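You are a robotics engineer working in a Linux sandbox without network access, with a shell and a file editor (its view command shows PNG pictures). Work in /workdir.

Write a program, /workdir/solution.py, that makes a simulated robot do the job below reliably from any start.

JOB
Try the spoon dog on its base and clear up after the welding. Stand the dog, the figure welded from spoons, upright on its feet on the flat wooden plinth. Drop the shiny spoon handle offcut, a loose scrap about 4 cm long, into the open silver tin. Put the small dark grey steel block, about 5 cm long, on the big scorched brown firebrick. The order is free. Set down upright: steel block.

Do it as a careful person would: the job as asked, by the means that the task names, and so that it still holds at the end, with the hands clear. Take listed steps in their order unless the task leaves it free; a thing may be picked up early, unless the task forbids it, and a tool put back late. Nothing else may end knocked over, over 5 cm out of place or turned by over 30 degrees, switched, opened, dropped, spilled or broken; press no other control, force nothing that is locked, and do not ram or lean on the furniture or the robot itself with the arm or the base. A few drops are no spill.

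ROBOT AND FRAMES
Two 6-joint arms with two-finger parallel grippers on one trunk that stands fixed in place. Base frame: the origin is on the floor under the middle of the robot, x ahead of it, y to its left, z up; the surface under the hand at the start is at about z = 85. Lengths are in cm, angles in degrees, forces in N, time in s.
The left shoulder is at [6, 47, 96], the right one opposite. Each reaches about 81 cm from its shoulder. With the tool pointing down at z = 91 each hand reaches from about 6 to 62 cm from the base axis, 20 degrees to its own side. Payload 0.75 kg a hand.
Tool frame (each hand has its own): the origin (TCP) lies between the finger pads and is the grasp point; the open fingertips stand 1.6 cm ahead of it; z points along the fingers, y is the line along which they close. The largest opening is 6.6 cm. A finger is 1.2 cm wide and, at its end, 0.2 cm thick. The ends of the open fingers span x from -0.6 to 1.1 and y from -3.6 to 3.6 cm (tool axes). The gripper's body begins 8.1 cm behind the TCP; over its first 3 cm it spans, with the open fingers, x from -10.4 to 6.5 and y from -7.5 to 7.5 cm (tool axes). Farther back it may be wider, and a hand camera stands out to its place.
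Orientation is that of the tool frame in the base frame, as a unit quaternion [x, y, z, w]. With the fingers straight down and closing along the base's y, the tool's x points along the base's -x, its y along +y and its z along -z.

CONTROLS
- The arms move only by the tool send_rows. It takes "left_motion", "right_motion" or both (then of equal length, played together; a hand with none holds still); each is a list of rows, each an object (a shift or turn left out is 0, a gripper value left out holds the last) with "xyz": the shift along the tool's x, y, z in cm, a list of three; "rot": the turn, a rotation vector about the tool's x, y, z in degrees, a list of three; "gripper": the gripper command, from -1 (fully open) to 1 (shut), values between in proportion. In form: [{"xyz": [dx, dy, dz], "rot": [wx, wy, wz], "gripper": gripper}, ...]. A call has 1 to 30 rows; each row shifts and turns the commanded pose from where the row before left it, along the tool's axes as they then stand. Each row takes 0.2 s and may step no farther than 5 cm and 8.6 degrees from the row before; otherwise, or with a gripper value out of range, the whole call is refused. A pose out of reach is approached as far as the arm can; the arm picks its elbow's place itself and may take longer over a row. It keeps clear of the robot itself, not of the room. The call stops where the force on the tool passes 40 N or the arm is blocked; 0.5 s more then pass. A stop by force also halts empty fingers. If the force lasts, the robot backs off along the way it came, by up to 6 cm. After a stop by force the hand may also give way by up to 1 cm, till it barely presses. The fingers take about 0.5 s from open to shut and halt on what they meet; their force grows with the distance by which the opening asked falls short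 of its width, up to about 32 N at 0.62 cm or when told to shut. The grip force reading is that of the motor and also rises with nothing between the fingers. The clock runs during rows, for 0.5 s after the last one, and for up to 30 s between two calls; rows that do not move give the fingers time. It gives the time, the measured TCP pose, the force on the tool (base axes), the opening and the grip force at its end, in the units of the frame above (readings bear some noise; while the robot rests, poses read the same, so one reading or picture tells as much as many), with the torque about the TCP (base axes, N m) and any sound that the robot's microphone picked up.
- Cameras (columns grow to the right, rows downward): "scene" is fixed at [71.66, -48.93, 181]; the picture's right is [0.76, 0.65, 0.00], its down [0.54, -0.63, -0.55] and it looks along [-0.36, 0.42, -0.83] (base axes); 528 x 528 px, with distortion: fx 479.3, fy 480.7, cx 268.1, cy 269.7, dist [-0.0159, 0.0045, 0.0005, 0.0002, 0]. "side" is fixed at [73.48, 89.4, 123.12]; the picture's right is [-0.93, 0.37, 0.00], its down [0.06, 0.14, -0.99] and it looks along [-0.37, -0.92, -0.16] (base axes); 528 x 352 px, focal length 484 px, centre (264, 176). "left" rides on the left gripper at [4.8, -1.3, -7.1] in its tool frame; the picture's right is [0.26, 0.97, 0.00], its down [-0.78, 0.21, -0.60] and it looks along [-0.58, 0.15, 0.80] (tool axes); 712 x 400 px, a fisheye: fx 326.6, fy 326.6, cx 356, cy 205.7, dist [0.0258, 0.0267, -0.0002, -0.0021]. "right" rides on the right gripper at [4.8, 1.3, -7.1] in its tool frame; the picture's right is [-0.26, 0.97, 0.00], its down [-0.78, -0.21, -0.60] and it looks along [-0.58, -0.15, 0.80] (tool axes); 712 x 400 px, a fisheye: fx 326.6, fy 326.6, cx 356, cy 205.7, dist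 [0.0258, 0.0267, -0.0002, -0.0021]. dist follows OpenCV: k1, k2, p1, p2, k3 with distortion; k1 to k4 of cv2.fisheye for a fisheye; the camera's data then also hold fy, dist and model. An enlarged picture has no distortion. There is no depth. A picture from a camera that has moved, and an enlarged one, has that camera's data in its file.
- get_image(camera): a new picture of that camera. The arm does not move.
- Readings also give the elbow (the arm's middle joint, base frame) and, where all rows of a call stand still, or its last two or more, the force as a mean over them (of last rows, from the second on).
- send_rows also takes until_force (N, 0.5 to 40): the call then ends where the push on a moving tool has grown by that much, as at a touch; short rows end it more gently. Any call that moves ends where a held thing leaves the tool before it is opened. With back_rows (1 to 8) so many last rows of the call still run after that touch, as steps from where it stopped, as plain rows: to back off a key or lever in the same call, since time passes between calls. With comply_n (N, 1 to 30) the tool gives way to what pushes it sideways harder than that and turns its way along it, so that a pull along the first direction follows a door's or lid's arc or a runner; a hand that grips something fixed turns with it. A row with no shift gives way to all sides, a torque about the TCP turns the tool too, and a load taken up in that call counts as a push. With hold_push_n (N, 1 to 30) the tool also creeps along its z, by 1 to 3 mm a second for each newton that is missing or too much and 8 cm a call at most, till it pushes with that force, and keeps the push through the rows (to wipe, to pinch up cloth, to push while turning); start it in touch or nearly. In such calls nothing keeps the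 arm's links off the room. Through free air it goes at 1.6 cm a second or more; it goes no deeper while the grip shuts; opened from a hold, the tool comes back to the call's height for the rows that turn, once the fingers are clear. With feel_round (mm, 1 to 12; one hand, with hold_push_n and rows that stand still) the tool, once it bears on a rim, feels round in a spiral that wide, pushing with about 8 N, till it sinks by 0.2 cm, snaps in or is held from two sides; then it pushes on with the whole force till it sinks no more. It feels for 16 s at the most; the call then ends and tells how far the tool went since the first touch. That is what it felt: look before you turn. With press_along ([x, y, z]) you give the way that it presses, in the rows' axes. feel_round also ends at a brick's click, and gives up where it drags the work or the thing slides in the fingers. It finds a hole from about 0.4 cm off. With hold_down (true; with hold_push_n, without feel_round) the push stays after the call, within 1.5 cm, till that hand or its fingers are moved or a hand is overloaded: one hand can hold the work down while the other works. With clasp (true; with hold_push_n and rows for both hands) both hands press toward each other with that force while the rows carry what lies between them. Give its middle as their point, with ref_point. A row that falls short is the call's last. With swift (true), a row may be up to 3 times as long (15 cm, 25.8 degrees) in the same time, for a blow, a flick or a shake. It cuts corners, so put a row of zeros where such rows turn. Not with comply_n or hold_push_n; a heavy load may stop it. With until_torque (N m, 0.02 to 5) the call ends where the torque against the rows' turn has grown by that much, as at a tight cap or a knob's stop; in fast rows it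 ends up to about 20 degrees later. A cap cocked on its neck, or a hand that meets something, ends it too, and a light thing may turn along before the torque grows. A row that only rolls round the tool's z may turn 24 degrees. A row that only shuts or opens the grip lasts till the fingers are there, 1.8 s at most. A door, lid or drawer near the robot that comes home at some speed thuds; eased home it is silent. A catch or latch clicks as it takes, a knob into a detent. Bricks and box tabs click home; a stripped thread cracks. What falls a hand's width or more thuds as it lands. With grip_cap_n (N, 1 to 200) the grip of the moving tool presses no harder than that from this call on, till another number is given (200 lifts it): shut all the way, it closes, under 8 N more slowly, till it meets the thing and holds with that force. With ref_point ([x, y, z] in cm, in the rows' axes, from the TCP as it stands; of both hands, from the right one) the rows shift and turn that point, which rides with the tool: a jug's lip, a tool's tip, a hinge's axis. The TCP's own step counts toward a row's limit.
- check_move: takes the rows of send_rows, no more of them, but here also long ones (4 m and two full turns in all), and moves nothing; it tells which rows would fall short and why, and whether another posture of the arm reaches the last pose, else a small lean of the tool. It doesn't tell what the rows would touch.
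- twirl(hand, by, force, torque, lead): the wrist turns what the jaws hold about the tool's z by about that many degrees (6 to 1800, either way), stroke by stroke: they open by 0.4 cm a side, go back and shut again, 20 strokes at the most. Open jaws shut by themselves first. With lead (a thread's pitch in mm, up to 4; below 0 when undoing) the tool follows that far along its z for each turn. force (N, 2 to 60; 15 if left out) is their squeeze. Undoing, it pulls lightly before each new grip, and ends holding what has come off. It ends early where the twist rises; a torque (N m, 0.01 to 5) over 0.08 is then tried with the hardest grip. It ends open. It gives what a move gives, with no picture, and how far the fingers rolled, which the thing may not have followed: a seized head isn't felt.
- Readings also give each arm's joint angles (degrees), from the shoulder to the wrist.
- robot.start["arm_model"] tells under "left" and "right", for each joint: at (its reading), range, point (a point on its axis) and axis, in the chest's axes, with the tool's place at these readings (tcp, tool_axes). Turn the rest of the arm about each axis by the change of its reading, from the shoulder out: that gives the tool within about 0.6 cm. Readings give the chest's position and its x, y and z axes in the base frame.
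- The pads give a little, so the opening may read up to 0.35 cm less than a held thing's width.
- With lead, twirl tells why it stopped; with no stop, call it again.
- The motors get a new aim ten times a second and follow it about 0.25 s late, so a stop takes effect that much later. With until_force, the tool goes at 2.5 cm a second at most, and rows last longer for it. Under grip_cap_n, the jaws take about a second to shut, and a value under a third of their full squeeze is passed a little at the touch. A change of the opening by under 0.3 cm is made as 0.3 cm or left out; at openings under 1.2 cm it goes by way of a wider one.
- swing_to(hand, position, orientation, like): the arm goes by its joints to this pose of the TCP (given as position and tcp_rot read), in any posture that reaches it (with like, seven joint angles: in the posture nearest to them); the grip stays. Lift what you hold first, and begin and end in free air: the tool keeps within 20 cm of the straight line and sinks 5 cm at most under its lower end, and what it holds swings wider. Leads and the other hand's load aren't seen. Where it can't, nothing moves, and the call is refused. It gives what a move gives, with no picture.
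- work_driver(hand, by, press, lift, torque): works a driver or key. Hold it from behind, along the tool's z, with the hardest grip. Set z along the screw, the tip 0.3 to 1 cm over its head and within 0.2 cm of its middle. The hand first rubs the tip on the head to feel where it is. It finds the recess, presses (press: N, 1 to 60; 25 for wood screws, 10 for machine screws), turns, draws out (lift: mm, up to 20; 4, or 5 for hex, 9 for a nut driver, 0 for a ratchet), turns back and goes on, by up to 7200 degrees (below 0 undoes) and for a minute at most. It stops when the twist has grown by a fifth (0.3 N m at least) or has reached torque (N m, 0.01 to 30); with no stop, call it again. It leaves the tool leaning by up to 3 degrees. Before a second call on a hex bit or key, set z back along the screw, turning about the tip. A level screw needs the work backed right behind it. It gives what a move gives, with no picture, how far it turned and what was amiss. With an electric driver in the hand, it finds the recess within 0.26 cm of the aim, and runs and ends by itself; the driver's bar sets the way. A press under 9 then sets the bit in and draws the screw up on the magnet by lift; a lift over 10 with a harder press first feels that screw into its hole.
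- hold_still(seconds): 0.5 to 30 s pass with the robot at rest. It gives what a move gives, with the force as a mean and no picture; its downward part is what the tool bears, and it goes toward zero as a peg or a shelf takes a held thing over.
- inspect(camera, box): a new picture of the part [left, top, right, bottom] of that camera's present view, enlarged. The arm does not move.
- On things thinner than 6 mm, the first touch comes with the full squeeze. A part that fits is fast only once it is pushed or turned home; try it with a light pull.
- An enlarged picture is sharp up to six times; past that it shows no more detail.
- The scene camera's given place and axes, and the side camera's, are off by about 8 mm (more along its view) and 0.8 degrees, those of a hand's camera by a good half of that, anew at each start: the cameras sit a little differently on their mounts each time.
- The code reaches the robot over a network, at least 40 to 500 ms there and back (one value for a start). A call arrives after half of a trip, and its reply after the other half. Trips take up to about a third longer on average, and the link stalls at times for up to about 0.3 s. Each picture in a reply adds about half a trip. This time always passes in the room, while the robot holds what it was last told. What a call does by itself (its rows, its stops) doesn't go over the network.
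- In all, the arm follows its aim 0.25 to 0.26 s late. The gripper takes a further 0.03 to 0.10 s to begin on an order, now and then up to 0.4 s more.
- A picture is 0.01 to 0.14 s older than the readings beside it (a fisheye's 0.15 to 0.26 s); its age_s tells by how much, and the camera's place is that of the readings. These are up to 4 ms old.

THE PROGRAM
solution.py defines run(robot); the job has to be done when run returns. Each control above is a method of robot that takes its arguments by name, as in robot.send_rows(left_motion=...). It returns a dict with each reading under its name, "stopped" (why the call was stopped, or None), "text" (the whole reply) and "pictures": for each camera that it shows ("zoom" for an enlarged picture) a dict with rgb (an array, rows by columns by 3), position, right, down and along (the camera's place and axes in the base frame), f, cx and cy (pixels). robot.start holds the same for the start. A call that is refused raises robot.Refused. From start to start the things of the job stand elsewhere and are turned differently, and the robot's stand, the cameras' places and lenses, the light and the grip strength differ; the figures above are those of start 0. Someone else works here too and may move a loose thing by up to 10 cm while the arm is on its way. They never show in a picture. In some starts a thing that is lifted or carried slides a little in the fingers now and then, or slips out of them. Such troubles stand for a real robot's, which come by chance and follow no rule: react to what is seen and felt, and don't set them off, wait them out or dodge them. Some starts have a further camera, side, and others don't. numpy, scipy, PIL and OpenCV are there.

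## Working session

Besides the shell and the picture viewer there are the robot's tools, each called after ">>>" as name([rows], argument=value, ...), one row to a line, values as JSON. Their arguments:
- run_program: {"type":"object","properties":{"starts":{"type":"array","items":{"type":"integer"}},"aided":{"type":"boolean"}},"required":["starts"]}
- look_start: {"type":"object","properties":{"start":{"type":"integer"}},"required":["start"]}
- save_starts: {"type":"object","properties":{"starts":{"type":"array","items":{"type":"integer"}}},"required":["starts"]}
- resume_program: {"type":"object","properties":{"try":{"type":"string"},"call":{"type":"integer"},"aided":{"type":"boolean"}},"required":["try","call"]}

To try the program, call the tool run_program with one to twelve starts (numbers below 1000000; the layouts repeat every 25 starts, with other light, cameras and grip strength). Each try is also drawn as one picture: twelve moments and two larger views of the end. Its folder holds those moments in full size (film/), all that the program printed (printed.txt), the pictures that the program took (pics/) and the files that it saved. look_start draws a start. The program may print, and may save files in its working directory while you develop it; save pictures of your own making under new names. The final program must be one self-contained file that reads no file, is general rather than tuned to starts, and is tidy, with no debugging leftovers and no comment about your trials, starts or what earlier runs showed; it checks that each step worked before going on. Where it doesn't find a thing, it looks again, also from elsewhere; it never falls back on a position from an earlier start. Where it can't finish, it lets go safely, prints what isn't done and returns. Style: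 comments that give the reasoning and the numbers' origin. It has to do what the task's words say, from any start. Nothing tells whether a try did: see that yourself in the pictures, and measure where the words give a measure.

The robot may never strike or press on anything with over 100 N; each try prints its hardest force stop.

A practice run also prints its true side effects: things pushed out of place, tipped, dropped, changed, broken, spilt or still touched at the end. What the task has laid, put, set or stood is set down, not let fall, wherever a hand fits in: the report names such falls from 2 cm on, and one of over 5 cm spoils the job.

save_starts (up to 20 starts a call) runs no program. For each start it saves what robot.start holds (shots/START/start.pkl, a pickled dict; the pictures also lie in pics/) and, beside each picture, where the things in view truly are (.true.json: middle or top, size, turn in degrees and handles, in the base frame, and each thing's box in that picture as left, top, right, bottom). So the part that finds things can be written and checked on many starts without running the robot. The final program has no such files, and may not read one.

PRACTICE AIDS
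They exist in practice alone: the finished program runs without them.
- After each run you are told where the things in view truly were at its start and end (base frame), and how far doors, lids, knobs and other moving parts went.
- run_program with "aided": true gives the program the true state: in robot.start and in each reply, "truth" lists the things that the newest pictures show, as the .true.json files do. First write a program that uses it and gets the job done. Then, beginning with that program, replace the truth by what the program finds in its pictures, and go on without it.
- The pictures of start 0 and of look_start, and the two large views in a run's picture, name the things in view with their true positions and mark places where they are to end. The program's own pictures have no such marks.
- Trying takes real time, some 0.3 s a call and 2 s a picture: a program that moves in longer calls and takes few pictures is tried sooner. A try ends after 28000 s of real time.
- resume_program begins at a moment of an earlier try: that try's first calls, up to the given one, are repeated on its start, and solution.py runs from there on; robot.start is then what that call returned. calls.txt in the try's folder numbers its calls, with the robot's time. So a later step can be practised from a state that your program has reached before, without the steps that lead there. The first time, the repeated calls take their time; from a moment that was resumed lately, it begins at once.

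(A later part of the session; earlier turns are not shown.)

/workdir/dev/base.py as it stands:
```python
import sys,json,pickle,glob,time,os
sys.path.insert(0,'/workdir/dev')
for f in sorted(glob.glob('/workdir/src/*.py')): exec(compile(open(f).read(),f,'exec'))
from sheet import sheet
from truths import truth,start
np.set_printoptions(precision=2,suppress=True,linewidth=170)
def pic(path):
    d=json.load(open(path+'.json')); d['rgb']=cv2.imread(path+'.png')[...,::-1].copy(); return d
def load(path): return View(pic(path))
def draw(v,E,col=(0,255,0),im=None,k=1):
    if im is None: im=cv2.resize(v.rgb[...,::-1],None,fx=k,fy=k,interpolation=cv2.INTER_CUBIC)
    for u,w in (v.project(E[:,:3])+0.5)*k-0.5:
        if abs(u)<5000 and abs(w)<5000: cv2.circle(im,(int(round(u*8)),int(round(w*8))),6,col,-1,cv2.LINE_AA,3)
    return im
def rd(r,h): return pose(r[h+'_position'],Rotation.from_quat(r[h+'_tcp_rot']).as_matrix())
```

```bash
cd /workdir && cat src/c_vision.py; cat dev/log.py
```

```text
# -------------------------------------------------------------------- vision


def faces(view, edges):
    """Which edges belong to a face that is turned toward the camera."""
    return ((view.eye - edges[:, :3]) * edges[:, 6:]).sum(1) >= 0


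def fit_edges(scene, guess, spread, reach, finest=0.06):
    """Adjust the numbers x until the model edges lie on edges in the pictures.

    scene(x) gives pairs of a view and edges. The edge strength is sampled across each
    model edge, up to reach cm away, and a narrowing window picks what counts, so that
    glints and shadows pull little. spread says how far x may be from the guess.
    """
    guess, spread = np.asarray(guess, float), np.asarray(spread, float)
    x = guess.copy()
    for span in np.geomspace(reach, max(4 * finest, reach / 4), 3):
        across = np.linspace(-span, span, 41 if span < 0.6 else 61)
        nudged = [scene(x + 1e-3 * e) for e in np.eye(len(x))]
        slopes, strengths = [], []
        for k, (view, edges) in enumerate(scene(x)):
            uv = view.project(edges[:, :3])
            along = unit(view.project(edges[:, :3] + 0.01 * edges[:, 3:6]) - uv)
            normal = along[:, ::-1] * [-1, 1]
            per_cm = view.focal[0] / np.linalg.norm(edges[:, :3] - view.eye, axis=1)
            slopes.append(np.stack([((n[k][0].project(n[k][1][:, :3]) - uv) * normal).sum(1) / per_cm / 1e-3
                                    for n in nudged], 1))
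            spots = uv[:, None] + normal[:, None] * (across * per_cm[:, None])[..., None]
            step = sum(view.sample(view.tone, spots + (a * along + normal)[:, None])
                       - view.sample(view.tone, spots + (a * along - normal)[:, None]) for a in (-2, 0, 2))
            step = np.linalg.norm(step, axis=-1) / 3
            # A step of 0.12 (12 %) stands clear of grain and mottle; more adds little.
            strength = step ** 2 / (step ** 2 + 0.12 ** 2) * np.sqrt(step + 0.05)
            strengths.append(strength * view.shows(spots) * faces(view, edges)[:, None])
        J, strength, change = np.vstack(slopes), np.vstack(strengths), np.zeros(len(x))
        for width in np.geomspace(span / 2, max(finest, span / 8), 12):
            window = np.exp(-0.5 * ((across - (J @ change)[:, None]) / width) ** 2)
            pull = window * strength
            support = pull.sum(1) / window.sum(1).clip(1e-6)
            aim = (pull * across).sum(1) / pull.sum(1).clip(1e-9)
            weight = support / (support + 0.03) / (2 * width) ** 2
            change = np.linalg.solve(J.T @ (J * weight[:, None]) + np.diag(spread ** -2.0),
                                     J.T @ (weight * aim) + (guess - x) / spread ** 2)
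        x = x + change
    return x


def edge_field(tone, faint=0.12):
    """Edge strength (0 to 1) as a complex number at twice the angle of the edge's normal."""
    slope = cv2.Sobel(tone, cv2.CV_32F, 1, 0, scale=0.25) + 1j * cv2.Sobel(tone, cv2.CV_32F, 0, 1, scale=0.25)
    square = (slope * slope).sum(2)
    return (square / (np.abs(square) + faint ** 2)).astype(np.complex64)


def quality(name, tone):
    """How dark, how warm or how busy with edges a picture is at each pixel."""
    if name == "dark":
        return -tone[..., 0]
    if name == "warm":
        return np.ascontiguousarray(tone[..., 1])
    return cv2.GaussianBlur(np.abs(edge_field(tone, 0.25)), (0, 0), 1.5)


def search(shape, views, floor, spots, count):
    """The likeliest poses of a shape that stands at height floor, on one of the spots.

    The pictures are redrawn as seen from straight above at each height at which the
    shape has level edges; there every place and heading can be scored by shifting.
    The spots are points 1 cm apart.
    """
    cell, low = shape.cell, spots[:, :2].min(0) - 0.5
    pad = int((shape.radius + 3) / cell)
    size = ((spots[:, :2].max(0) + 0.5 - low) / cell).astype(int) + 1
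    xs, ys = (low[k] + cell * np.arange(-pad, size[k] + pad) for k in (0, 1))
    grid = np.stack(np.broadcast_arrays(xs, ys[:, None], floor), -1)

    near = cKDTree(spots[:, :2]).query(grid[..., :2], p=np.inf, distance_upper_bound=0.6)[0] < 1

    def from_above(z, measure):
        total, weight = 0, np.zeros(grid.shape[:2], np.float32)
        for view in views:
            uv = view.project(grid + z * Z)
            shown = cv2.erode(view.shows(uv).astype(np.uint8), np.ones((3, 3))) > 0
            if shown.any():
                values = measure(view.sample(view.tone, uv))
                if not np.iscomplexobj(values):  # each camera has its own brightness and cast
                    values = values - np.median(values[shown & near] if (shown & near).any() else values[shown])
                total, weight = total + values * shown, weight + shown
        return total / np.maximum(weight, 1)

    def gathered(fields, points):
        total = np.zeros(size[::-1], np.float32)
        for field, (i, j) in zip(fields, np.round(points[:, :2] / cell).astype(int) + pad):
            total += field[j:j + size[1], i:i + size[0]]
        return total / len(points)

    # One map for each height and each of eight directions tells how well an edge would fit there.
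    edges = shape.edges[np.abs(shape.edges[:, 5]) < 0.65]  # those within 40 degrees of level
    levels = np.round(edges[:, 2] / (2.5 * cell))
    responses = {}
    for level in set(levels):
        field = from_above(edges[levels == level, 2].mean(), edge_field)
        responses[level] = [cv2.GaussianBlur(-(field * np.exp(-1j * k * np.pi / 4)).real.astype(np.float32),
                                             (0, 0), 0.8) for k in range(8)]
    if shape.cue:
        name, contrast, lowest, _ = shape.cue
        # A solid covers its own footprint at every height; beside it, one height shows past it.
        cover = np.tanh(np.minimum(*(from_above(z, lambda tone: quality(name, tone))
                                     for z in (lowest, shape.height))) / contrast)
        inner, outer = (border(shape.footprint, 0, k * cell, 6 * cell) for k in (-3, 4))

    best, best_turn = np.full(size[::-1], -1.0), np.zeros(size[::-1])
    sight = views[-1].eye - spots.mean(0)
    for angle in np.arange(*shape.headings, np.degrees(2 * cell / shape.radius)):
        T = pose(axes=turn(Z, angle))
        E = carried(T, edges)
        shown = E[:, 6:] @ sight >= 0
        ways = np.round(np.arctan2(E[:, 4], E[:, 3]) * 8 / np.pi).astype(int) % 8
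        score = gathered([responses[level][k] for level, k in zip(levels[shown], ways[shown])], E[shown])
        if shape.cue:
            score += 0.7 * (gathered([cover] * len(inner), apply(T, inner))
                            - gathered([cover] * len(outer), apply(T, outer)))
        best_turn[score > best] = angle
        best = np.maximum(best, score)
    best[~near[pad:-pad, pad:-pad]] = -2
    found = []
    for _ in range(count):
        j, i = np.unravel_index(best.argmax(), best.shape)
        found.append(pose((low[0] + i * cell, low[1] + j * cell, floor), turn(Z, best_turn[j, i])))
        cv2.circle(best, (int(i), int(j)), 8, -2.0, -1)  # the next has to lie elsewhere
    return found


def score(shape, views, T):
    """How well the pictures show the shape at the pose T: about 0 for not at all, 1 at best."""
    edges, total, seen = carried(T, shape.edges), 0.0, 0.0
    for view in views:
        uv = view.project(edges[:, :3])
        shown = view.shows(uv) & faces(view, edges)
        if shown.sum() < 5:
            continue
        # The picture is judged at about the coarseness of the shape's own grid.
        per_cell = shape.cell * view.focal[0] / np.linalg.norm(T[:3, 3] - view.eye)
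        shrink = 2 ** min(0, np.round(3 * np.log2(1.5 / per_cell)) / 3)
        if shrink not in view.shrunk:
            tone = cv2.resize(view.tone, None, fx=shrink, fy=shrink, interpolation=cv2.INTER_AREA)
            view.shrunk[shrink] = tone, edge_field(tone)[..., None].view(np.float32)
        tone, field = view.shrunk[shrink]

        def agreement(E):
            at = view.project(E[..., :3])
            along = unit(view.project(E[..., :3] + 0.01 * E[..., 3:6]) - at) @ [1, 1j]
            return -(view.sample(field, (at + 0.5) * shrink - 0.5) @ [1, 1j] * along.conj() ** 2).real

        value = agreement(edges)[shown].mean()
        if shape.cue:  # compare a rim just inside the outline with one just outside
            name, contrast, lowest, weight = shape.cue
            corners = shape.parts[0][shape.parts[0][:, 2] >= lowest]
            hull = cv2.convexHull(view.project(apply(T, corners)).astype(np.float32))[:, 0]
            rims = [border(hull, 0, k * per_cell, 2 * per_cell)[:, :2] for k in (-2, 5)]
            rims = [rim[view.shows(rim)] for rim in rims]
            if all(len(rim) for rim in rims):
                on, off = (view.sample(quality(name, tone), (rim + 0.5) * shrink - 0.5) for rim in rims)
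                value = (value + weight * np.tanh(2 * (on[:, None] - off) / contrast).mean()) / (1 + weight)
        if shape.small:  # an edge that runs on past the ends, by more than stains do (0.3), counts against it
            runs = np.array([carried(T, run) for run in shape.beyond])
            ends = (agreement(runs) * view.shows(view.project(runs[..., :3]))).mean(1).reshape(2, -1).max(1)
            value -= 0.5 * (ends - 0.3).clip(0).mean()
        share = shown.sum() / faces(view, edges).sum()
        total, seen = total + value * share, seen + share
    return total / max(seen, 0.7)  # what is mostly hidden cannot score in full


def settle(shape, views, T, spread=(1, 1, 0.03, 1e-3, 1e-3, 0.2), reach=None):
    """The pose near T that fits the pictures best; by default the thing stays level."""
    x = fit_edges(lambda x: [(view, carried(twisted(T, x), shape.edges)) for view in views],
                  np.zeros(6), spread, reach or 3 * shape.cell)
    return twisted(T, x)


def locate_by(shape, T, view, mount, tool, doubt):
    """The tool's true pose and its covariance, from a shape that stands at T; or None."""
    edges, root = carried(T, shape.edges), np.linalg.cholesky(doubt)

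    def camera(x):
        return view.at(twisted(tool, root @ x) @ mount)

    def merit(x):  # x counts in standard deviations; of two like fits the nearer one wins
        return score(shape, [camera(x)], T) - 0.003 * x @ x

    def fitted(x, reach):
        return fit_edges(lambda x: [(camera(x), edges)], x, np.ones(6), reach)

    guesses = sorted(np.random.default_rng(0).normal(size=(400, 6)), key=merit)[-8:] + [np.zeros(6)]
    x = fitted(max((fitted(guess, 1.0) for guess in guesses), key=merit), 0.5)
    if score(shape, [camera(x)], T) < 0.7 * shape.enough:
        return None
    return twisted(tool, root @ x), np.diag([0.15] * 3 + [0.02] * 3) ** 2  # as well as T itself is known


class Bench:
    """The welding plate and the bench round it, as a map of their stains and scratches.

    The fixed camera draws the map. Matching a hand picture with it tells where that
    hand really is, which the motors' readings do only to a centimetre and some degrees.
    """

    CELL = 0.1

    def __init__(self, plate):
        self.plate = plate
        self.corners = apply(plate, PLATE.parts[0])
        self.rear = self.corners[:, 0].min() - 0.5  # the bench ends just behind the plate
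        self.low = np.array([self.rear, plate[1, 3] - 55])
        xs, ys = (self.low[k] + np.arange(0, extent, self.CELL) for k, extent in enumerate((62, 110)))
        self.grid = np.stack(np.broadcast_arrays(xs, ys[:, None], 0.0), -1)
        self.grid[..., 2] = self.height(self.grid)
        self.marks = self.known = None

    def height(self, points):
        return np.where(depth_in(self.corners, points) > 0, PLATE_TOP, BENCH)

    def texture(self, view, grid):
        """Marks between 1 and 6 mm in size as seen from above, and where they are seen."""
        uv = view.project(grid)
        shown = view.shows(uv).astype(np.float32)
        grey = view.sample(view.tone, uv)[..., 0] * shown
        fine, coarse = (cv2.GaussianBlur(grey, (0, 0), s) / cv2.GaussianBlur(shown, (0, 0), s).clip(1e-3)
                        for s in (0.8, 6))
        return np.tanh((fine - coarse) / 0.12) * shown, shown

    def draw(self, views):
        marks, shown = np.sum([self.texture(view, self.grid) for view in views], 0)
        self.marks, self.known = marks / shown.clip(1), shown.clip(0, 1)

    def matches(self, view, half, reach):
        """Points of the map, the pixels at which the view shows them, and how alike they look."""
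        h, r = int(half / self.CELL), int(reach / self.CELL)
        foot = ((view.eye[:2] - self.low) / self.CELL).astype(int)
        span = int(min(1.6 * (view.eye[2] - PLATE_TOP) + 8, 45) / self.CELL)  # beyond, the view is too flat
        window = tuple(slice(max(0, c - span), max(1, c + span)) for c in foot[::-1])
        grid, marks, known = self.grid[window], self.marks[window], self.known[window]
        seen, shown = (np.pad(a, r) for a in self.texture(view, grid))
        seen += np.random.default_rng(0).normal(0, 0.01, seen.shape).astype(np.float32)  # no flat patch may match
        found = []
        for i in range(h, marks.shape[0] - h, h):
            for j in range(h, marks.shape[1] - h, h):
                patch = np.s_[i - h:i + h + 1, j - h:j + h + 1]
                area = np.s_[i - h:i + h + 2 * r + 1, j - h:j + h + 2 * r + 1]
                if known[patch].mean() < 0.75 or shown[area].mean() < 0.5:
                    continue
                m = cv2.matchTemplate(seen[area], marks[patch], cv2.TM_CCOEFF_NORMED)
                _, top, _, (u, v) = cv2.minMaxLoc(m)
                if top > 0.35 and 0 < u < 2 * r and 0 < v < 2 * r:  # a parabola puts the peak between cells
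                    shift = [at - r + (b - a) / (4 * top - 2 * a - 2 * b + 1e-9)
                             for at, a, b in ((u, m[v, u - 1], m[v, u + 1]), (v, m[v - 1, u], m[v + 1, u]))]
                    found.append(np.r_[grid[i, j], grid[i, j] + np.r_[shift, 0] * self.CELL, top])
        found = np.array(found).reshape(-1, 7)
        return found[:, :3], view.project(found[:, 3:6]), found[:, 6]

    def locate(self, view, mount, tool, doubt):
        """The tool's true pose and its covariance, from a guess with covariance doubt; or None."""
        def camera(x):
            return view.at(twisted(tool, x) @ mount)

        x, prior, dice = np.zeros(6), np.linalg.inv(doubt), np.random.default_rng(0)
        # From coarse to fine; at first as wide as four times the doubt, at the bench 25 cm away.
        wide = np.clip(4 * np.sqrt(doubt[0, 0] + doubt[1, 1] + 25 ** 2 * np.trace(doubt[3:, 3:])), 2, 7)
        for half, reach, slack in ((2.0, wide, 0.4), (1.6, 1.5, 0.2), (1.3, 0.6, 0.1)):
            points, pixels, alike = self.matches(camera(x), half, reach)
            if len(points) < 8:
                return None
            per_cm = view.focal[0] / np.linalg.norm(points - camera(x).eye, axis=1, keepdims=True)

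            def misses(x):
                miss = (camera(x).project(points) - pixels) / per_cm
                return miss, np.stack([((camera(x + 1e-4 * e).project(points) - pixels) / per_cm - miss) / 1e-4
                                       for e in np.eye(6)], -1)

            if reach == wide:  # many matches are wrong at first: try threes, keep the one most agree with
                miss, J = misses(x)
                trials = []
                for _ in range(500):
                    three = dice.choice(len(points), 3, replace=False, p=alike ** 3 / (alike ** 3).sum())
                    A = J[three].reshape(6, 6) / 0.25
                    trials.append(np.linalg.solve(A.T @ A + prior, -A.T @ miss[three].ravel() / 0.25))
                x = max(trials, key=lambda d: alike @ np.exp(-((miss + J @ d) ** 2).sum(1) / (2 * slack ** 2))
                        - 0.1 * d @ prior @ d)
            for _ in range(8):
                miss, J = misses(x)
                weight = (alike / (1 + (miss ** 2).sum(1) / slack ** 2) / slack) ** 2
                H = np.einsum("n,nai,naj->ij", weight, J, J) + prior
                x = x - np.linalg.solve(H, np.einsum("n,nai,na->i", weight, J, miss) + prior @ x)
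        agreeing = (np.linalg.norm(miss, axis=1) < 1.5 * slack).sum()  # by chance, few come within 1.5 mm
        self.debug = agreeing, len(points)
        return (twisted(tool, x), np.linalg.inv(H)) if agreeing >= max(12, 0.4 * len(points)) else None


# ---- dev logging
import pickle, time, traceback, sys
np.set_printoptions(precision=2,suppress=True,linewidth=200)
_run=run
NAMES={DOG:('spoon dog',180),BLOCK:('steel block',90),OFFCUT:('spoon handle offcut',180),PLINTH:('wooden plinth',0),BRICK:('scorched firebrick',90),TIN:('quench tin',0)}
class Spy:
    def __init__(s,robot): s.r=robot; s.start=robot.start; s.Refused=robot.Refused; s.n=0; s.truth={t['name']:t for t in robot.start.get('truth',[])}; s.t=0
    def __getattr__(s,name):
        def call(**k):
            r=getattr(s.r,name)(**k); s.n+=1; s.t=r.get('t',s.t)
            for t in r.get('truth') or []: s.truth[t['name']]=t
            for p in (r.get('pictures') or {}).values(): p['n']=s.n
            if r.get('stopped') or 'out of reach' in r['text']: L('   STOP',[l[:150] for l in r['text'].split('\n') if 'reach' in l], r.get('stopped'))
            snd=[l for l in r['text'].split('\n') if 'sound' in l.lower() or 'heard' in l.lower() or 'thud' in l.lower()]
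            if snd: L('   SOUND',snd,[k for k in r if 'sound' in k])
            return r
        return call
def L(*a): print(f'[{SPY.n}]',*a,file=OUT,flush=True)
def wrap(cls,name,after):
    f=getattr(cls,name)
    def g(*a,**k):
        r=f(*a,**k); after(r,*a,**k); return r
    setattr(cls,name,g)
def run(robot):
    global SPY,OUT
    SPY=Spy(robot); OUT=open('out.txt','w'); rec=[]; W=[np.eye(4)]
    def tr(shape):
        t=SPY.truth.get(NAMES[shape][0])
        return '' if not t else f"| true {apply(W[0],t['centre'])} yaw {(t['yaw']+NAMES[shape][1]+heading(W[0])+180)%360-180:.0f} tilt {t['tilt']}"
    def vi(r,v,p): v.n=p.get('n',0); v.kind='zoom' if not p.get('model') else 'hand'
    wrap(View,'__init__',vi)
    def pack(views): return [(v.n,v.kind,v.frame,np.packbits(v.open),v.open.shape) for v in views]
    def plate(r,room,views):
        L('plate',[round(m[0],2) for m in room.debug[:2]])
        if r and 'welding plate' in SPY.truth:
            W[0]=room.bench.plate@inverse(pose(np.array(SPY.truth['welding plate']['centre'])+Z))
        rec.append(('plate',room.bench and room.bench.plate,W[0]))
    wrap(Room,'find_plate',plate)
    def seek(r,room,shape,views,near=None,*a,**k):
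        m=room.debug; m=[(x[0],room.at[shape]) for x in m if np.allclose(facing(shape,x[1],room.at[shape]),room.at[shape]) or np.allclose(x[1],room.at[shape])]+m if r else m; T=m[0][1] if m else np.eye(4)
        other=max([s for s,U in m if np.linalg.norm((U-T)[:3,3])>1.5],default=0)
        moved=near is None or np.linalg.norm((T-near)[:3,3])>0.6
        if moved or not r or shape in FOCUS: L('  seek',shape.name,bool(r),round(m[0][0],2) if m else None,'2nd',round(other,2),T[:3,3],round(heading(T)),f'lean {lean(T):.0f}' if lean(T)>3 else '',tr(shape))
        rec.append(('seek',shape.name,pack(views),near,k.get('floors'),{s.name:T for s,T in room.at.items()},SPY.truth.get(NAMES[shape][0]),bool(r),m[:1]))
    FOCUS=[]
    wrap(Room,'seek',seek)
    def look(r,arm,bench):
        g,f=arm.debug; e=twist_between(g,f[0]) if f else None
        (not f or np.abs(e[:3]).max()>.25) and L(' look',arm.side,tuple(map(int,getattr(bench,'debug',(0,0)))),*((e[:3],np.degrees(e[3:]).round(1)) if f else ('NO FIX',)))
    wrap(Arm,'look',look)
    wrap(Arm,'place',lambda r,arm,v,loc:isinstance(loc,partial) and L(' by dog',twist_between(arm.debug[0],arm.debug[1][0])[:3] if arm.debug[1] else 'NO DOG FIX'))
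    wrap(Arm,'move',lambda r,arm,T,*a,**k:L(' move',r,'left',(inverse(arm.tool)@T)[:3,3],round(apart(arm.tool,T)[1],1)))
    wrap(Arm,'press',lambda r,arm,T,f:L(' press left',twist_between(arm.tool,T)[:3],'behind',(arm.read-arm.bearing)[:3,3],'gap',arm.gap,arm.reply[arm.side+'_force']))
    wrap(Arm,'relax',lambda r,arm:L(' relax',arm.tool[:3,3],arm.reply[arm.side+'_force']))
    wrap(Arm,'open_to',lambda r,arm,g:L(' open',arm.tool[:3,3]))
    wrap(Arm,'shut',lambda r,arm:L(' shut gap',arm.gap,arm.squeeze))
    wrap(Room,'travel',lambda r,room,arm,B,*a,**k:L('travel',arm.side,r,B[:3,3].round(),room.debug,'left',round(apart(arm.tool,B)[0],1),'gap',arm.gap))
    def inf(r,job,arm,shape,views):
        sc,before=job.debug; T=job.room.at[shape]; d=twist_between(np.eye(4),inverse(before)@T)
        L('  in fingers',round(sc,2),*((T[:3,3],'pitch',round(pitch(T),1),'roll',round(np.degrees(np.arcsin(T[2,1])),1),'chg',d[:3],np.degrees(d[3:]).round(1)) if r else ('NONE',)),tr(shape))
        rec.append(('fingers',shape.name,pack(views),arm.tool,before,T,SPY.truth.get(NAMES[shape][0])))
    wrap(Job,'in_fingers',inf)
    def leg(r,pl):
        R=r.hold.grip[:3,:3]; FOCUS[:]=[pl.shape]
        L('PLAN',pl.shape.name,r.arm.side,f'dir{np.degrees(np.arctan2(R[1,2],R[0,2])):.0f} cam{"head" if R[0,0]>0 else "tail"} dip{-np.degrees(np.arcsin(R[2,2])):.0f}' if abs(R[2,1])>.8 else f'az{np.degrees(np.arctan2(-R[0,1],R[1,1])):.0f} roll{np.degrees(np.arcsin(R[2,1])):.0f} tilt{np.degrees(np.arctan2(-R[2,0],-R[2,2])):.0f}',f'cost {pl.debug:.1f}','last' if r.last else 'RELAY',r.target[:3,3])
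    wrap(Planner,'leg',leg)
    wrap(Job,'order',lambda r,job:L('ORDER',[s.name for s in r]))
    wrap(Trouble,'__init__',lambda r,t,*a:L('TROUBLE',t))
    try: _run(SPY)
    except Exception: L(traceback.format_exc()); raise
    finally: pickle.dump(rec,open('rec.pkl','wb')); L('end t',SPY.t); OUT.close()
```

```bash
cd /workdir && ls runs/ | tail -30; ls runs/032_start1009 runs/032_start1009/pics | head -200 | tr '\n' ' '; cat runs/032_start1009/printed.txt; cat dev/q19.py; cat dev/recs.py
```

```text
029_start15
029_start8
030_start202
030_start203
030_start204
030_start206
030_start209
030_start210
030_start211
030_start214
031_start210
031_start211
031_start215
031_start217
031_start218
031_start219
031_start221
031_start222
032_start1000
032_start1001
032_start1002
032_start1003
032_start1004
032_start1005
032_start1006
032_start1007
032_start1008
032_start1009
032_start1010
032_start1011
runs/032_start1009: calls.txt film film.png pics printed.txt solution.py  runs/032_start1009/pics: 000_left.json 000_left.png 000_right.json 000_right.png 000_scene.json 000_scene.png 000_side.json 000_side.png 003_zoom.json 003_zoom.png 004_zoom.json 004_zoom.png 005_zoom.json 005_zoom.png 007_zoom.json 007_zoom.png 008_zoom.json 008_zoom.png 011_right.json 011_right.png 015_left.json 015_left.png 021_left.json 021_left.png 022_zoom.json 022_zoom.png 025_left.json 025_left.png 026_zoom.json 026_zoom.png 028_left.json 028_left.png 030_zoom.json 030_zoom.png 034_left.json 034_left.png 035_zoom.json 035_zoom.png 039_left.json 039_left.png 040_zoom.json 040_zoom.png 043_left.json 043_left.png 044_zoom.json 044_zoom.png 049_left.json 049_left.png 050_zoom.json 050_zoom.png 055_left.json 055_left.png 056_zoom.json 056_zoom.png 058_left.json 058_left.png 059_zoom.json 059_zoom.png 066_left.json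 066_left.png 067_zoom.json 067_zoom.png 074_left.json 074_left.png 075_zoom.json 075_zoom.png 082_left.json 082_left.png 083_zoom.json 083_zoom.png 089_left.json 089_left.png 090_zoom.json 090_zoom.png 093_left.json 093_left.png 094_zoom.json 094_zoom.png 097_left.json 097_left.png 098_zoom.json 098_zoom.png 101_left.json 101_left.png 102_zoom.json 102_zoom.png 111_left.json 111_left.png 112_zoom.json 112_zoom.png 116_left.json 116_left.png 117_zoom.json 117_zoom.png 119_left.json 119_left.png 120_zoom.json 120_zoom.png 131_left.json 131_left.png 132_zoom.json 132_zoom.png 134_left.json 134_left.png 135_zoom.json 135_zoom.png 137_left.json 137_left.png 138_zoom.json 138_zoom.png 143_left.json 143_left.png 144_zoom.json 144_zoom.png 146_left.json 146_left.png 147_zoom.json 147_zoom.png 152_zoom.json 152_zoom.png 153_zoom.json 153_zoom.png 154_zoom.json 154_zoom.png 155_zoom.json 155_zoom.png 156_zoom.json 156_zoom.png the firebrick is not where it was
the firebrick is not where it was
the firebrick is not where it was
the firebrick is not where it was
the hand was stopped near the offcut
spoon dog to the plinth: done
steel block to the firebrick: done
offcut to the tin: done
# crops round a base-frame point: q19.py run x,y,z radius_cm pic...
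from base import *
d='../runs/'+sys.argv[1]+'/pics/'; P=np.array(eval(sys.argv[2]),float); R=float(sys.argv[3]); S=int(os.environ.get('S',300)); ims=[]
for n in sys.argv[4:]:
    f=glob.glob(d+'%03d_*.png'%int(n))[0][:-4]; v=load(f); c=v.project(P); rad=R*v.focal[0]/np.linalg.norm(P-v.eye); k=S/(2*rad)
    M=np.array([[k,0,S/2-k*c[0]],[0,k,S/2-k*c[1]]]); im=cv2.warpAffine(v.rgb[...,::-1].copy(),M,(S,S),flags=cv2.INTER_CUBIC)
    cv2.putText(im,os.path.basename(f),(4,16),0,.5,(0,255,255),1); ims.append(im)
C=int(os.environ.get('C',4))
while len(ims)%C: ims.append(ims[0]*0)
cv2.imwrite('../view/a.png',np.vstack([np.hstack(ims[i:i+C]) for i in range(0,len(ims),C)]))
from base import *
SH={s.name:s for s in (DOG,BLOCK,OFFCUT,PLINTH,BRICK,TIN)}
OFFS={DOG:180,BLOCK:90,OFFCUT:180,PLINTH:0,BRICK:90,TIN:0}
class Run:
    def __init__(s,d):
        s.d=d if d.startswith('/') else '/workdir/runs/'+d
        s.rec=pickle.load(open(s.d+'/rec.pkl','rb'))
        calls=[int(l.split()[0]) for l in open(s.d+'/calls.txt') if l.split()[-1] in('get_image','inspect')]
        files=sorted(f[:-4] for f in glob.glob(s.d+'/pics/*.png') if not os.path.basename(f).startswith('000'))
        files.sort(key=lambda f:int(os.path.basename(f).split('_')[0]))
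        s.file=dict(zip(calls,files)); s.cache={}
        p=[r for r in s.rec if r[0]=='plate'][-1]; s.plate,s.W=p[1],p[2]
    def views(s,packed):
        out=[]
        for n,kind,frame,bits,shape in packed:
            if n not in s.cache:
                if len(s.cache)>12: s.cache.clear()
                s.cache[n]=load(s.file[n])
            v=s.cache[n].at(frame); v.open=np.unpackbits(bits)[:shape[0]*shape[1]].reshape(shape); v.n=n; v.kind=kind; out.append(v)
        return out
    def room(s,at):
        r=Room.__new__(Room); r.upset=None; r.bench=s.__dict__.setdefault('bench',Bench(s.plate)); r.at={SH[k]:T for k,T in at.items()}; return r
    def true(s,shape,t):
        c=apply(s.W,t['centre']); h={DOG:9.2,BLOCK:1.2,OFFCUT:.5,PLINTH:1.25,BRICK:1.45,TIN:5.75}[shape]
        return pose(c-h*Z,turn(Z,t['yaw']+OFFS[shape]+heading(s.W)))
```

```bash
cd /workdir && ./build.sh dev/log.py && cat build.sh && cat dev/sum.sh
```

```text
#!/bin/bash
cd /workdir
if [ $# -eq 0 ]; then cat src/*.py | grep -v 'self\.debug = \|self\.reply = ' | sed 's/self\.debug, legs = self\.plan()/_, legs = self.plan()/' > solution.py
else cat src/*.py $@ > solution.py; fi
python3 -c "import ast;ast.parse(open('/workdir/solution.py').read())"
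#!/bin/bash
# compact digest of runs: dev/sum.sh 020
for d in /workdir/runs/$1_start*; do echo "== $(basename $d)"; sed 's/  */ /g' $d/out.txt | grep -E "${2:-PLAN|TROUBLE|STOP|NO FIX|False|NONE|Error|Traceback|end t|fingers.*pitch.*tilt ([2-9]|[1-9][0-9]+)$}" | grep -v "fingers 0\.[01].* NONE.*85\.[0-9]" | cut -c1-${3:-150} | head -${4:-30}; done
```

>>> run_program(starts=[1009,1004], aided=true)

```text
start 1009: the program ran to its end; ended at 243 s after 92 calls; force stops 0; side effects: none; picture: runs/033_start1009/film.png
truly, at the start (base frame, cm): spoon dog middle [43.6, 12.8, 96.2], turned -152.0 degrees; wooden plinth middle [39.5, -8.3, 88.2], turned 166.0 degrees; spoon handle offcut middle [30.4, 34.5, 87.5], turned -112.0 degrees; quench tin middle [66.8, 12.7, 90.7], turned -82.0 degrees; steel block middle [25.5, 25.9, 88.2], turned 27.0 degrees; scorched firebrick middle [41.9, 31.8, 88.5], turned -90.0 degrees; lamp arm middle [51.0, -55.4, 120.1], turned to 0.0 degrees (shut 0.0, open 35.0); earth clamp lever middle [26.3, 45.0, 89.8], turned to -1.0 degrees (shut 0.0, open 22.0); bent spoon leg middle [37.6, 54.5, 91.1], turned -110.0 degrees; earth clamp middle [26.3, 44.6, 86.2], turned -90.0 degrees; bent spoon leg middle [32.9, 61.7, 91.1], turned -80.0 degrees; pliers middle [49.8, 51.1, 85.8], turned 90.0 degrees; lamp head middle [23.8, -41.7, 149.3], turned to 0.0 degrees (shut 0.0, open 60.0); lamp button middle [48.6, -56.2, 86.6], slid to -0.0 (shut 0.0, open 0.4); broken firebrick middle [59.9, 46.0, 86.5], turned -90.0 degrees; teaspoon middle [39.9, 73.5, 85.4], turned -93.0 degrees
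truly, at the end (base frame, cm): spoon dog middle [39.3, -5.1, 98.7], turned -164.0 degrees; wooden plinth middle [39.5, -8.3, 88.2], turned 166.0 degrees; spoon handle offcut middle [66.7, 13.2, 85.9], turned -85.0 degrees; quench tin middle [66.8, 12.6, 90.7], turned -82.0 degrees; steel block middle [43.7, 32.5, 91.1], turned 59.0 degrees; scorched firebrick middle [41.9, 31.8, 88.5], turned -90.0 degrees; earth clamp lever middle [26.3, 45.0, 89.8], turned to -1.0 degrees (shut 0.0, open 22.0); earth clamp middle [26.3, 44.6, 86.2], turned -90.0 degrees; lamp arm middle [51.0, -55.4, 120.1], turned to 0.0 degrees (shut 0.0, open 35.0); bent spoon leg middle [37.6, 54.5, 91.1], turned -110.0 degrees; bent spoon leg middle [32.9, 61.7, 91.1], turned -80.0 degrees; lamp head middle [23.8, -41.7, 149.3], turned to 0.0 degrees (shut 0.0, open 60.0); lamp button middle [48.6, -56.2, 86.6], slid to -0.0 (shut 0.0, open 0.4); pliers middle [49.8, 51.1, 85.8], turned 90.0 degrees; broken firebrick middle [59.9, 46.0, 86.5], turned -90.0 degrees
truly, parts that move: lamp arm turns from 0 (shut) to 35 (open) degrees: 0 at the start, 0 to 0 on the way, 0 at the end; earth clamp lever turns from 0 (shut) to 22 (open) degrees: -1 at the start, -1.1 to -1 on the way, -1 at the end; lamp head turns from 0 (shut) to 60 (open) degrees: 0 at the start, 0 to 0 on the way, 0 at the end; lamp button slides from 0 (shut) to 4 (open) mm: -0 at the start, -0 to -0 on the way, -0 at the end; top bench drawer slides from 0 (shut) to 380 (open) mm: 0 at the start, 0 to 0 on the way, 0 at the end
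spoon dog to the plinth: done
steel block to the firebrick: done
offcut to the tin: done

start 1004: the program ran to its end; ended at 205 s after 92 calls; force stops 0; side effects: none; picture: runs/033_start1004/film.png
truly, at the start (base frame, cm): spoon dog middle [43.6, 12.8, 96.2], turned -152.0 degrees; wooden plinth middle [38.0, -7.9, 88.2], turned -176.0 degrees; spoon handle offcut middle [30.4, 34.5, 87.5], turned -112.0 degrees; quench tin middle [71.6, 14.7, 90.7], turned 132.0 degrees; steel block middle [27.5, 18.1, 88.2], turned -8.0 degrees; scorched firebrick middle [41.9, 31.8, 88.5], turned -90.0 degrees; lamp arm middle [51.0, -55.4, 120.1], turned to 0.0 degrees (shut 0.0, open 35.0); earth clamp lever middle [26.3, 45.0, 89.8], turned to -1.0 degrees (shut 0.0, open 22.0); earth clamp middle [26.3, 44.6, 86.2], turned -90.0 degrees; lamp head middle [23.8, -41.7, 149.3], turned to 0.0 degrees (shut 0.0, open 60.0); welding plate middle [38.8, 9.7, 86.0], turned -90.0 degrees; lamp button middle [48.6, -56.2, 86.6], slid to -0.0 (shut 0.0, open 0.4); bent spoon leg middle [37.6, 54.5, 91.1], turned -110.0 degrees; bent spoon leg middle [32.9, 61.7, 91.1], turned -80.0 degrees; pliers middle [49.8, 51.1, 85.8], turned 90.0 degrees; broken firebrick middle [59.9, 46.0, 86.5], turned -90.0 degrees
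truly, at the end (base frame, cm): spoon dog middle [38.8, -5.6, 98.7], turned -158.0 degrees; wooden plinth middle [38.0, -7.9, 88.2], turned -176.0 degrees; spoon handle offcut middle [71.8, 16.8, 85.9], turned -107.0 degrees; quench tin middle [71.6, 14.7, 90.7], turned 132.0 degrees; steel block middle [43.8, 32.4, 91.1], turned 30.0 degrees; scorched firebrick middle [41.9, 31.8, 88.5], turned -90.0 degrees; earth clamp lever middle [26.3, 45.0, 89.8], turned to -1.0 degrees (shut 0.0, open 22.0); earth clamp middle [26.3, 44.6, 86.2], turned -90.0 degrees; lamp arm middle [51.0, -55.4, 120.1], turned to 0.0 degrees (shut 0.0, open 35.0); bent spoon leg middle [37.6, 54.5, 91.1], turned -110.0 degrees; bent spoon leg middle [32.9, 61.7, 91.1], turned -80.0 degrees; lamp head middle [23.8, -41.7, 149.3], turned to 0.0 degrees (shut 0.0, open 60.0); lamp button middle [48.6, -56.2, 86.6], slid to -0.0 (shut 0.0, open 0.4); pliers middle [49.8, 51.1, 85.8], turned 90.0 degrees; teaspoon middle [31.5, 76.0, 85.4], turned -90.0 degrees; teaspoon middle [39.9, 73.5, 85.4], turned -93.0 degrees
truly, parts that move: lamp arm turns from 0 (shut) to 35 (open) degrees: 0 at the start, 0 to 0 on the way, 0 at the end; earth clamp lever turns from 0 (shut) to 22 (open) degrees: -1 at the start, -1 to -1 on the way, -1 at the end; lamp head turns from 0 (shut) to 60 (open) degrees: 0 at the start, 0 to 0 on the way, 0 at the end; lamp button slides from 0 (shut) to 4 (open) mm: -0 at the start, -0 to -0 on the way, -0 at the end; top bench drawer slides from 0 (shut) to 380 (open) mm: 0 at the start, 0 to 0 on the way, 0 at the end; tape hook slides from 0 (shut) to 70 (open) mm: -0 at the start, -0 to -0 on the way, -0 at the end
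spoon dog to the plinth: done
steel block to the firebrick: done
offcut to the tin: done
```

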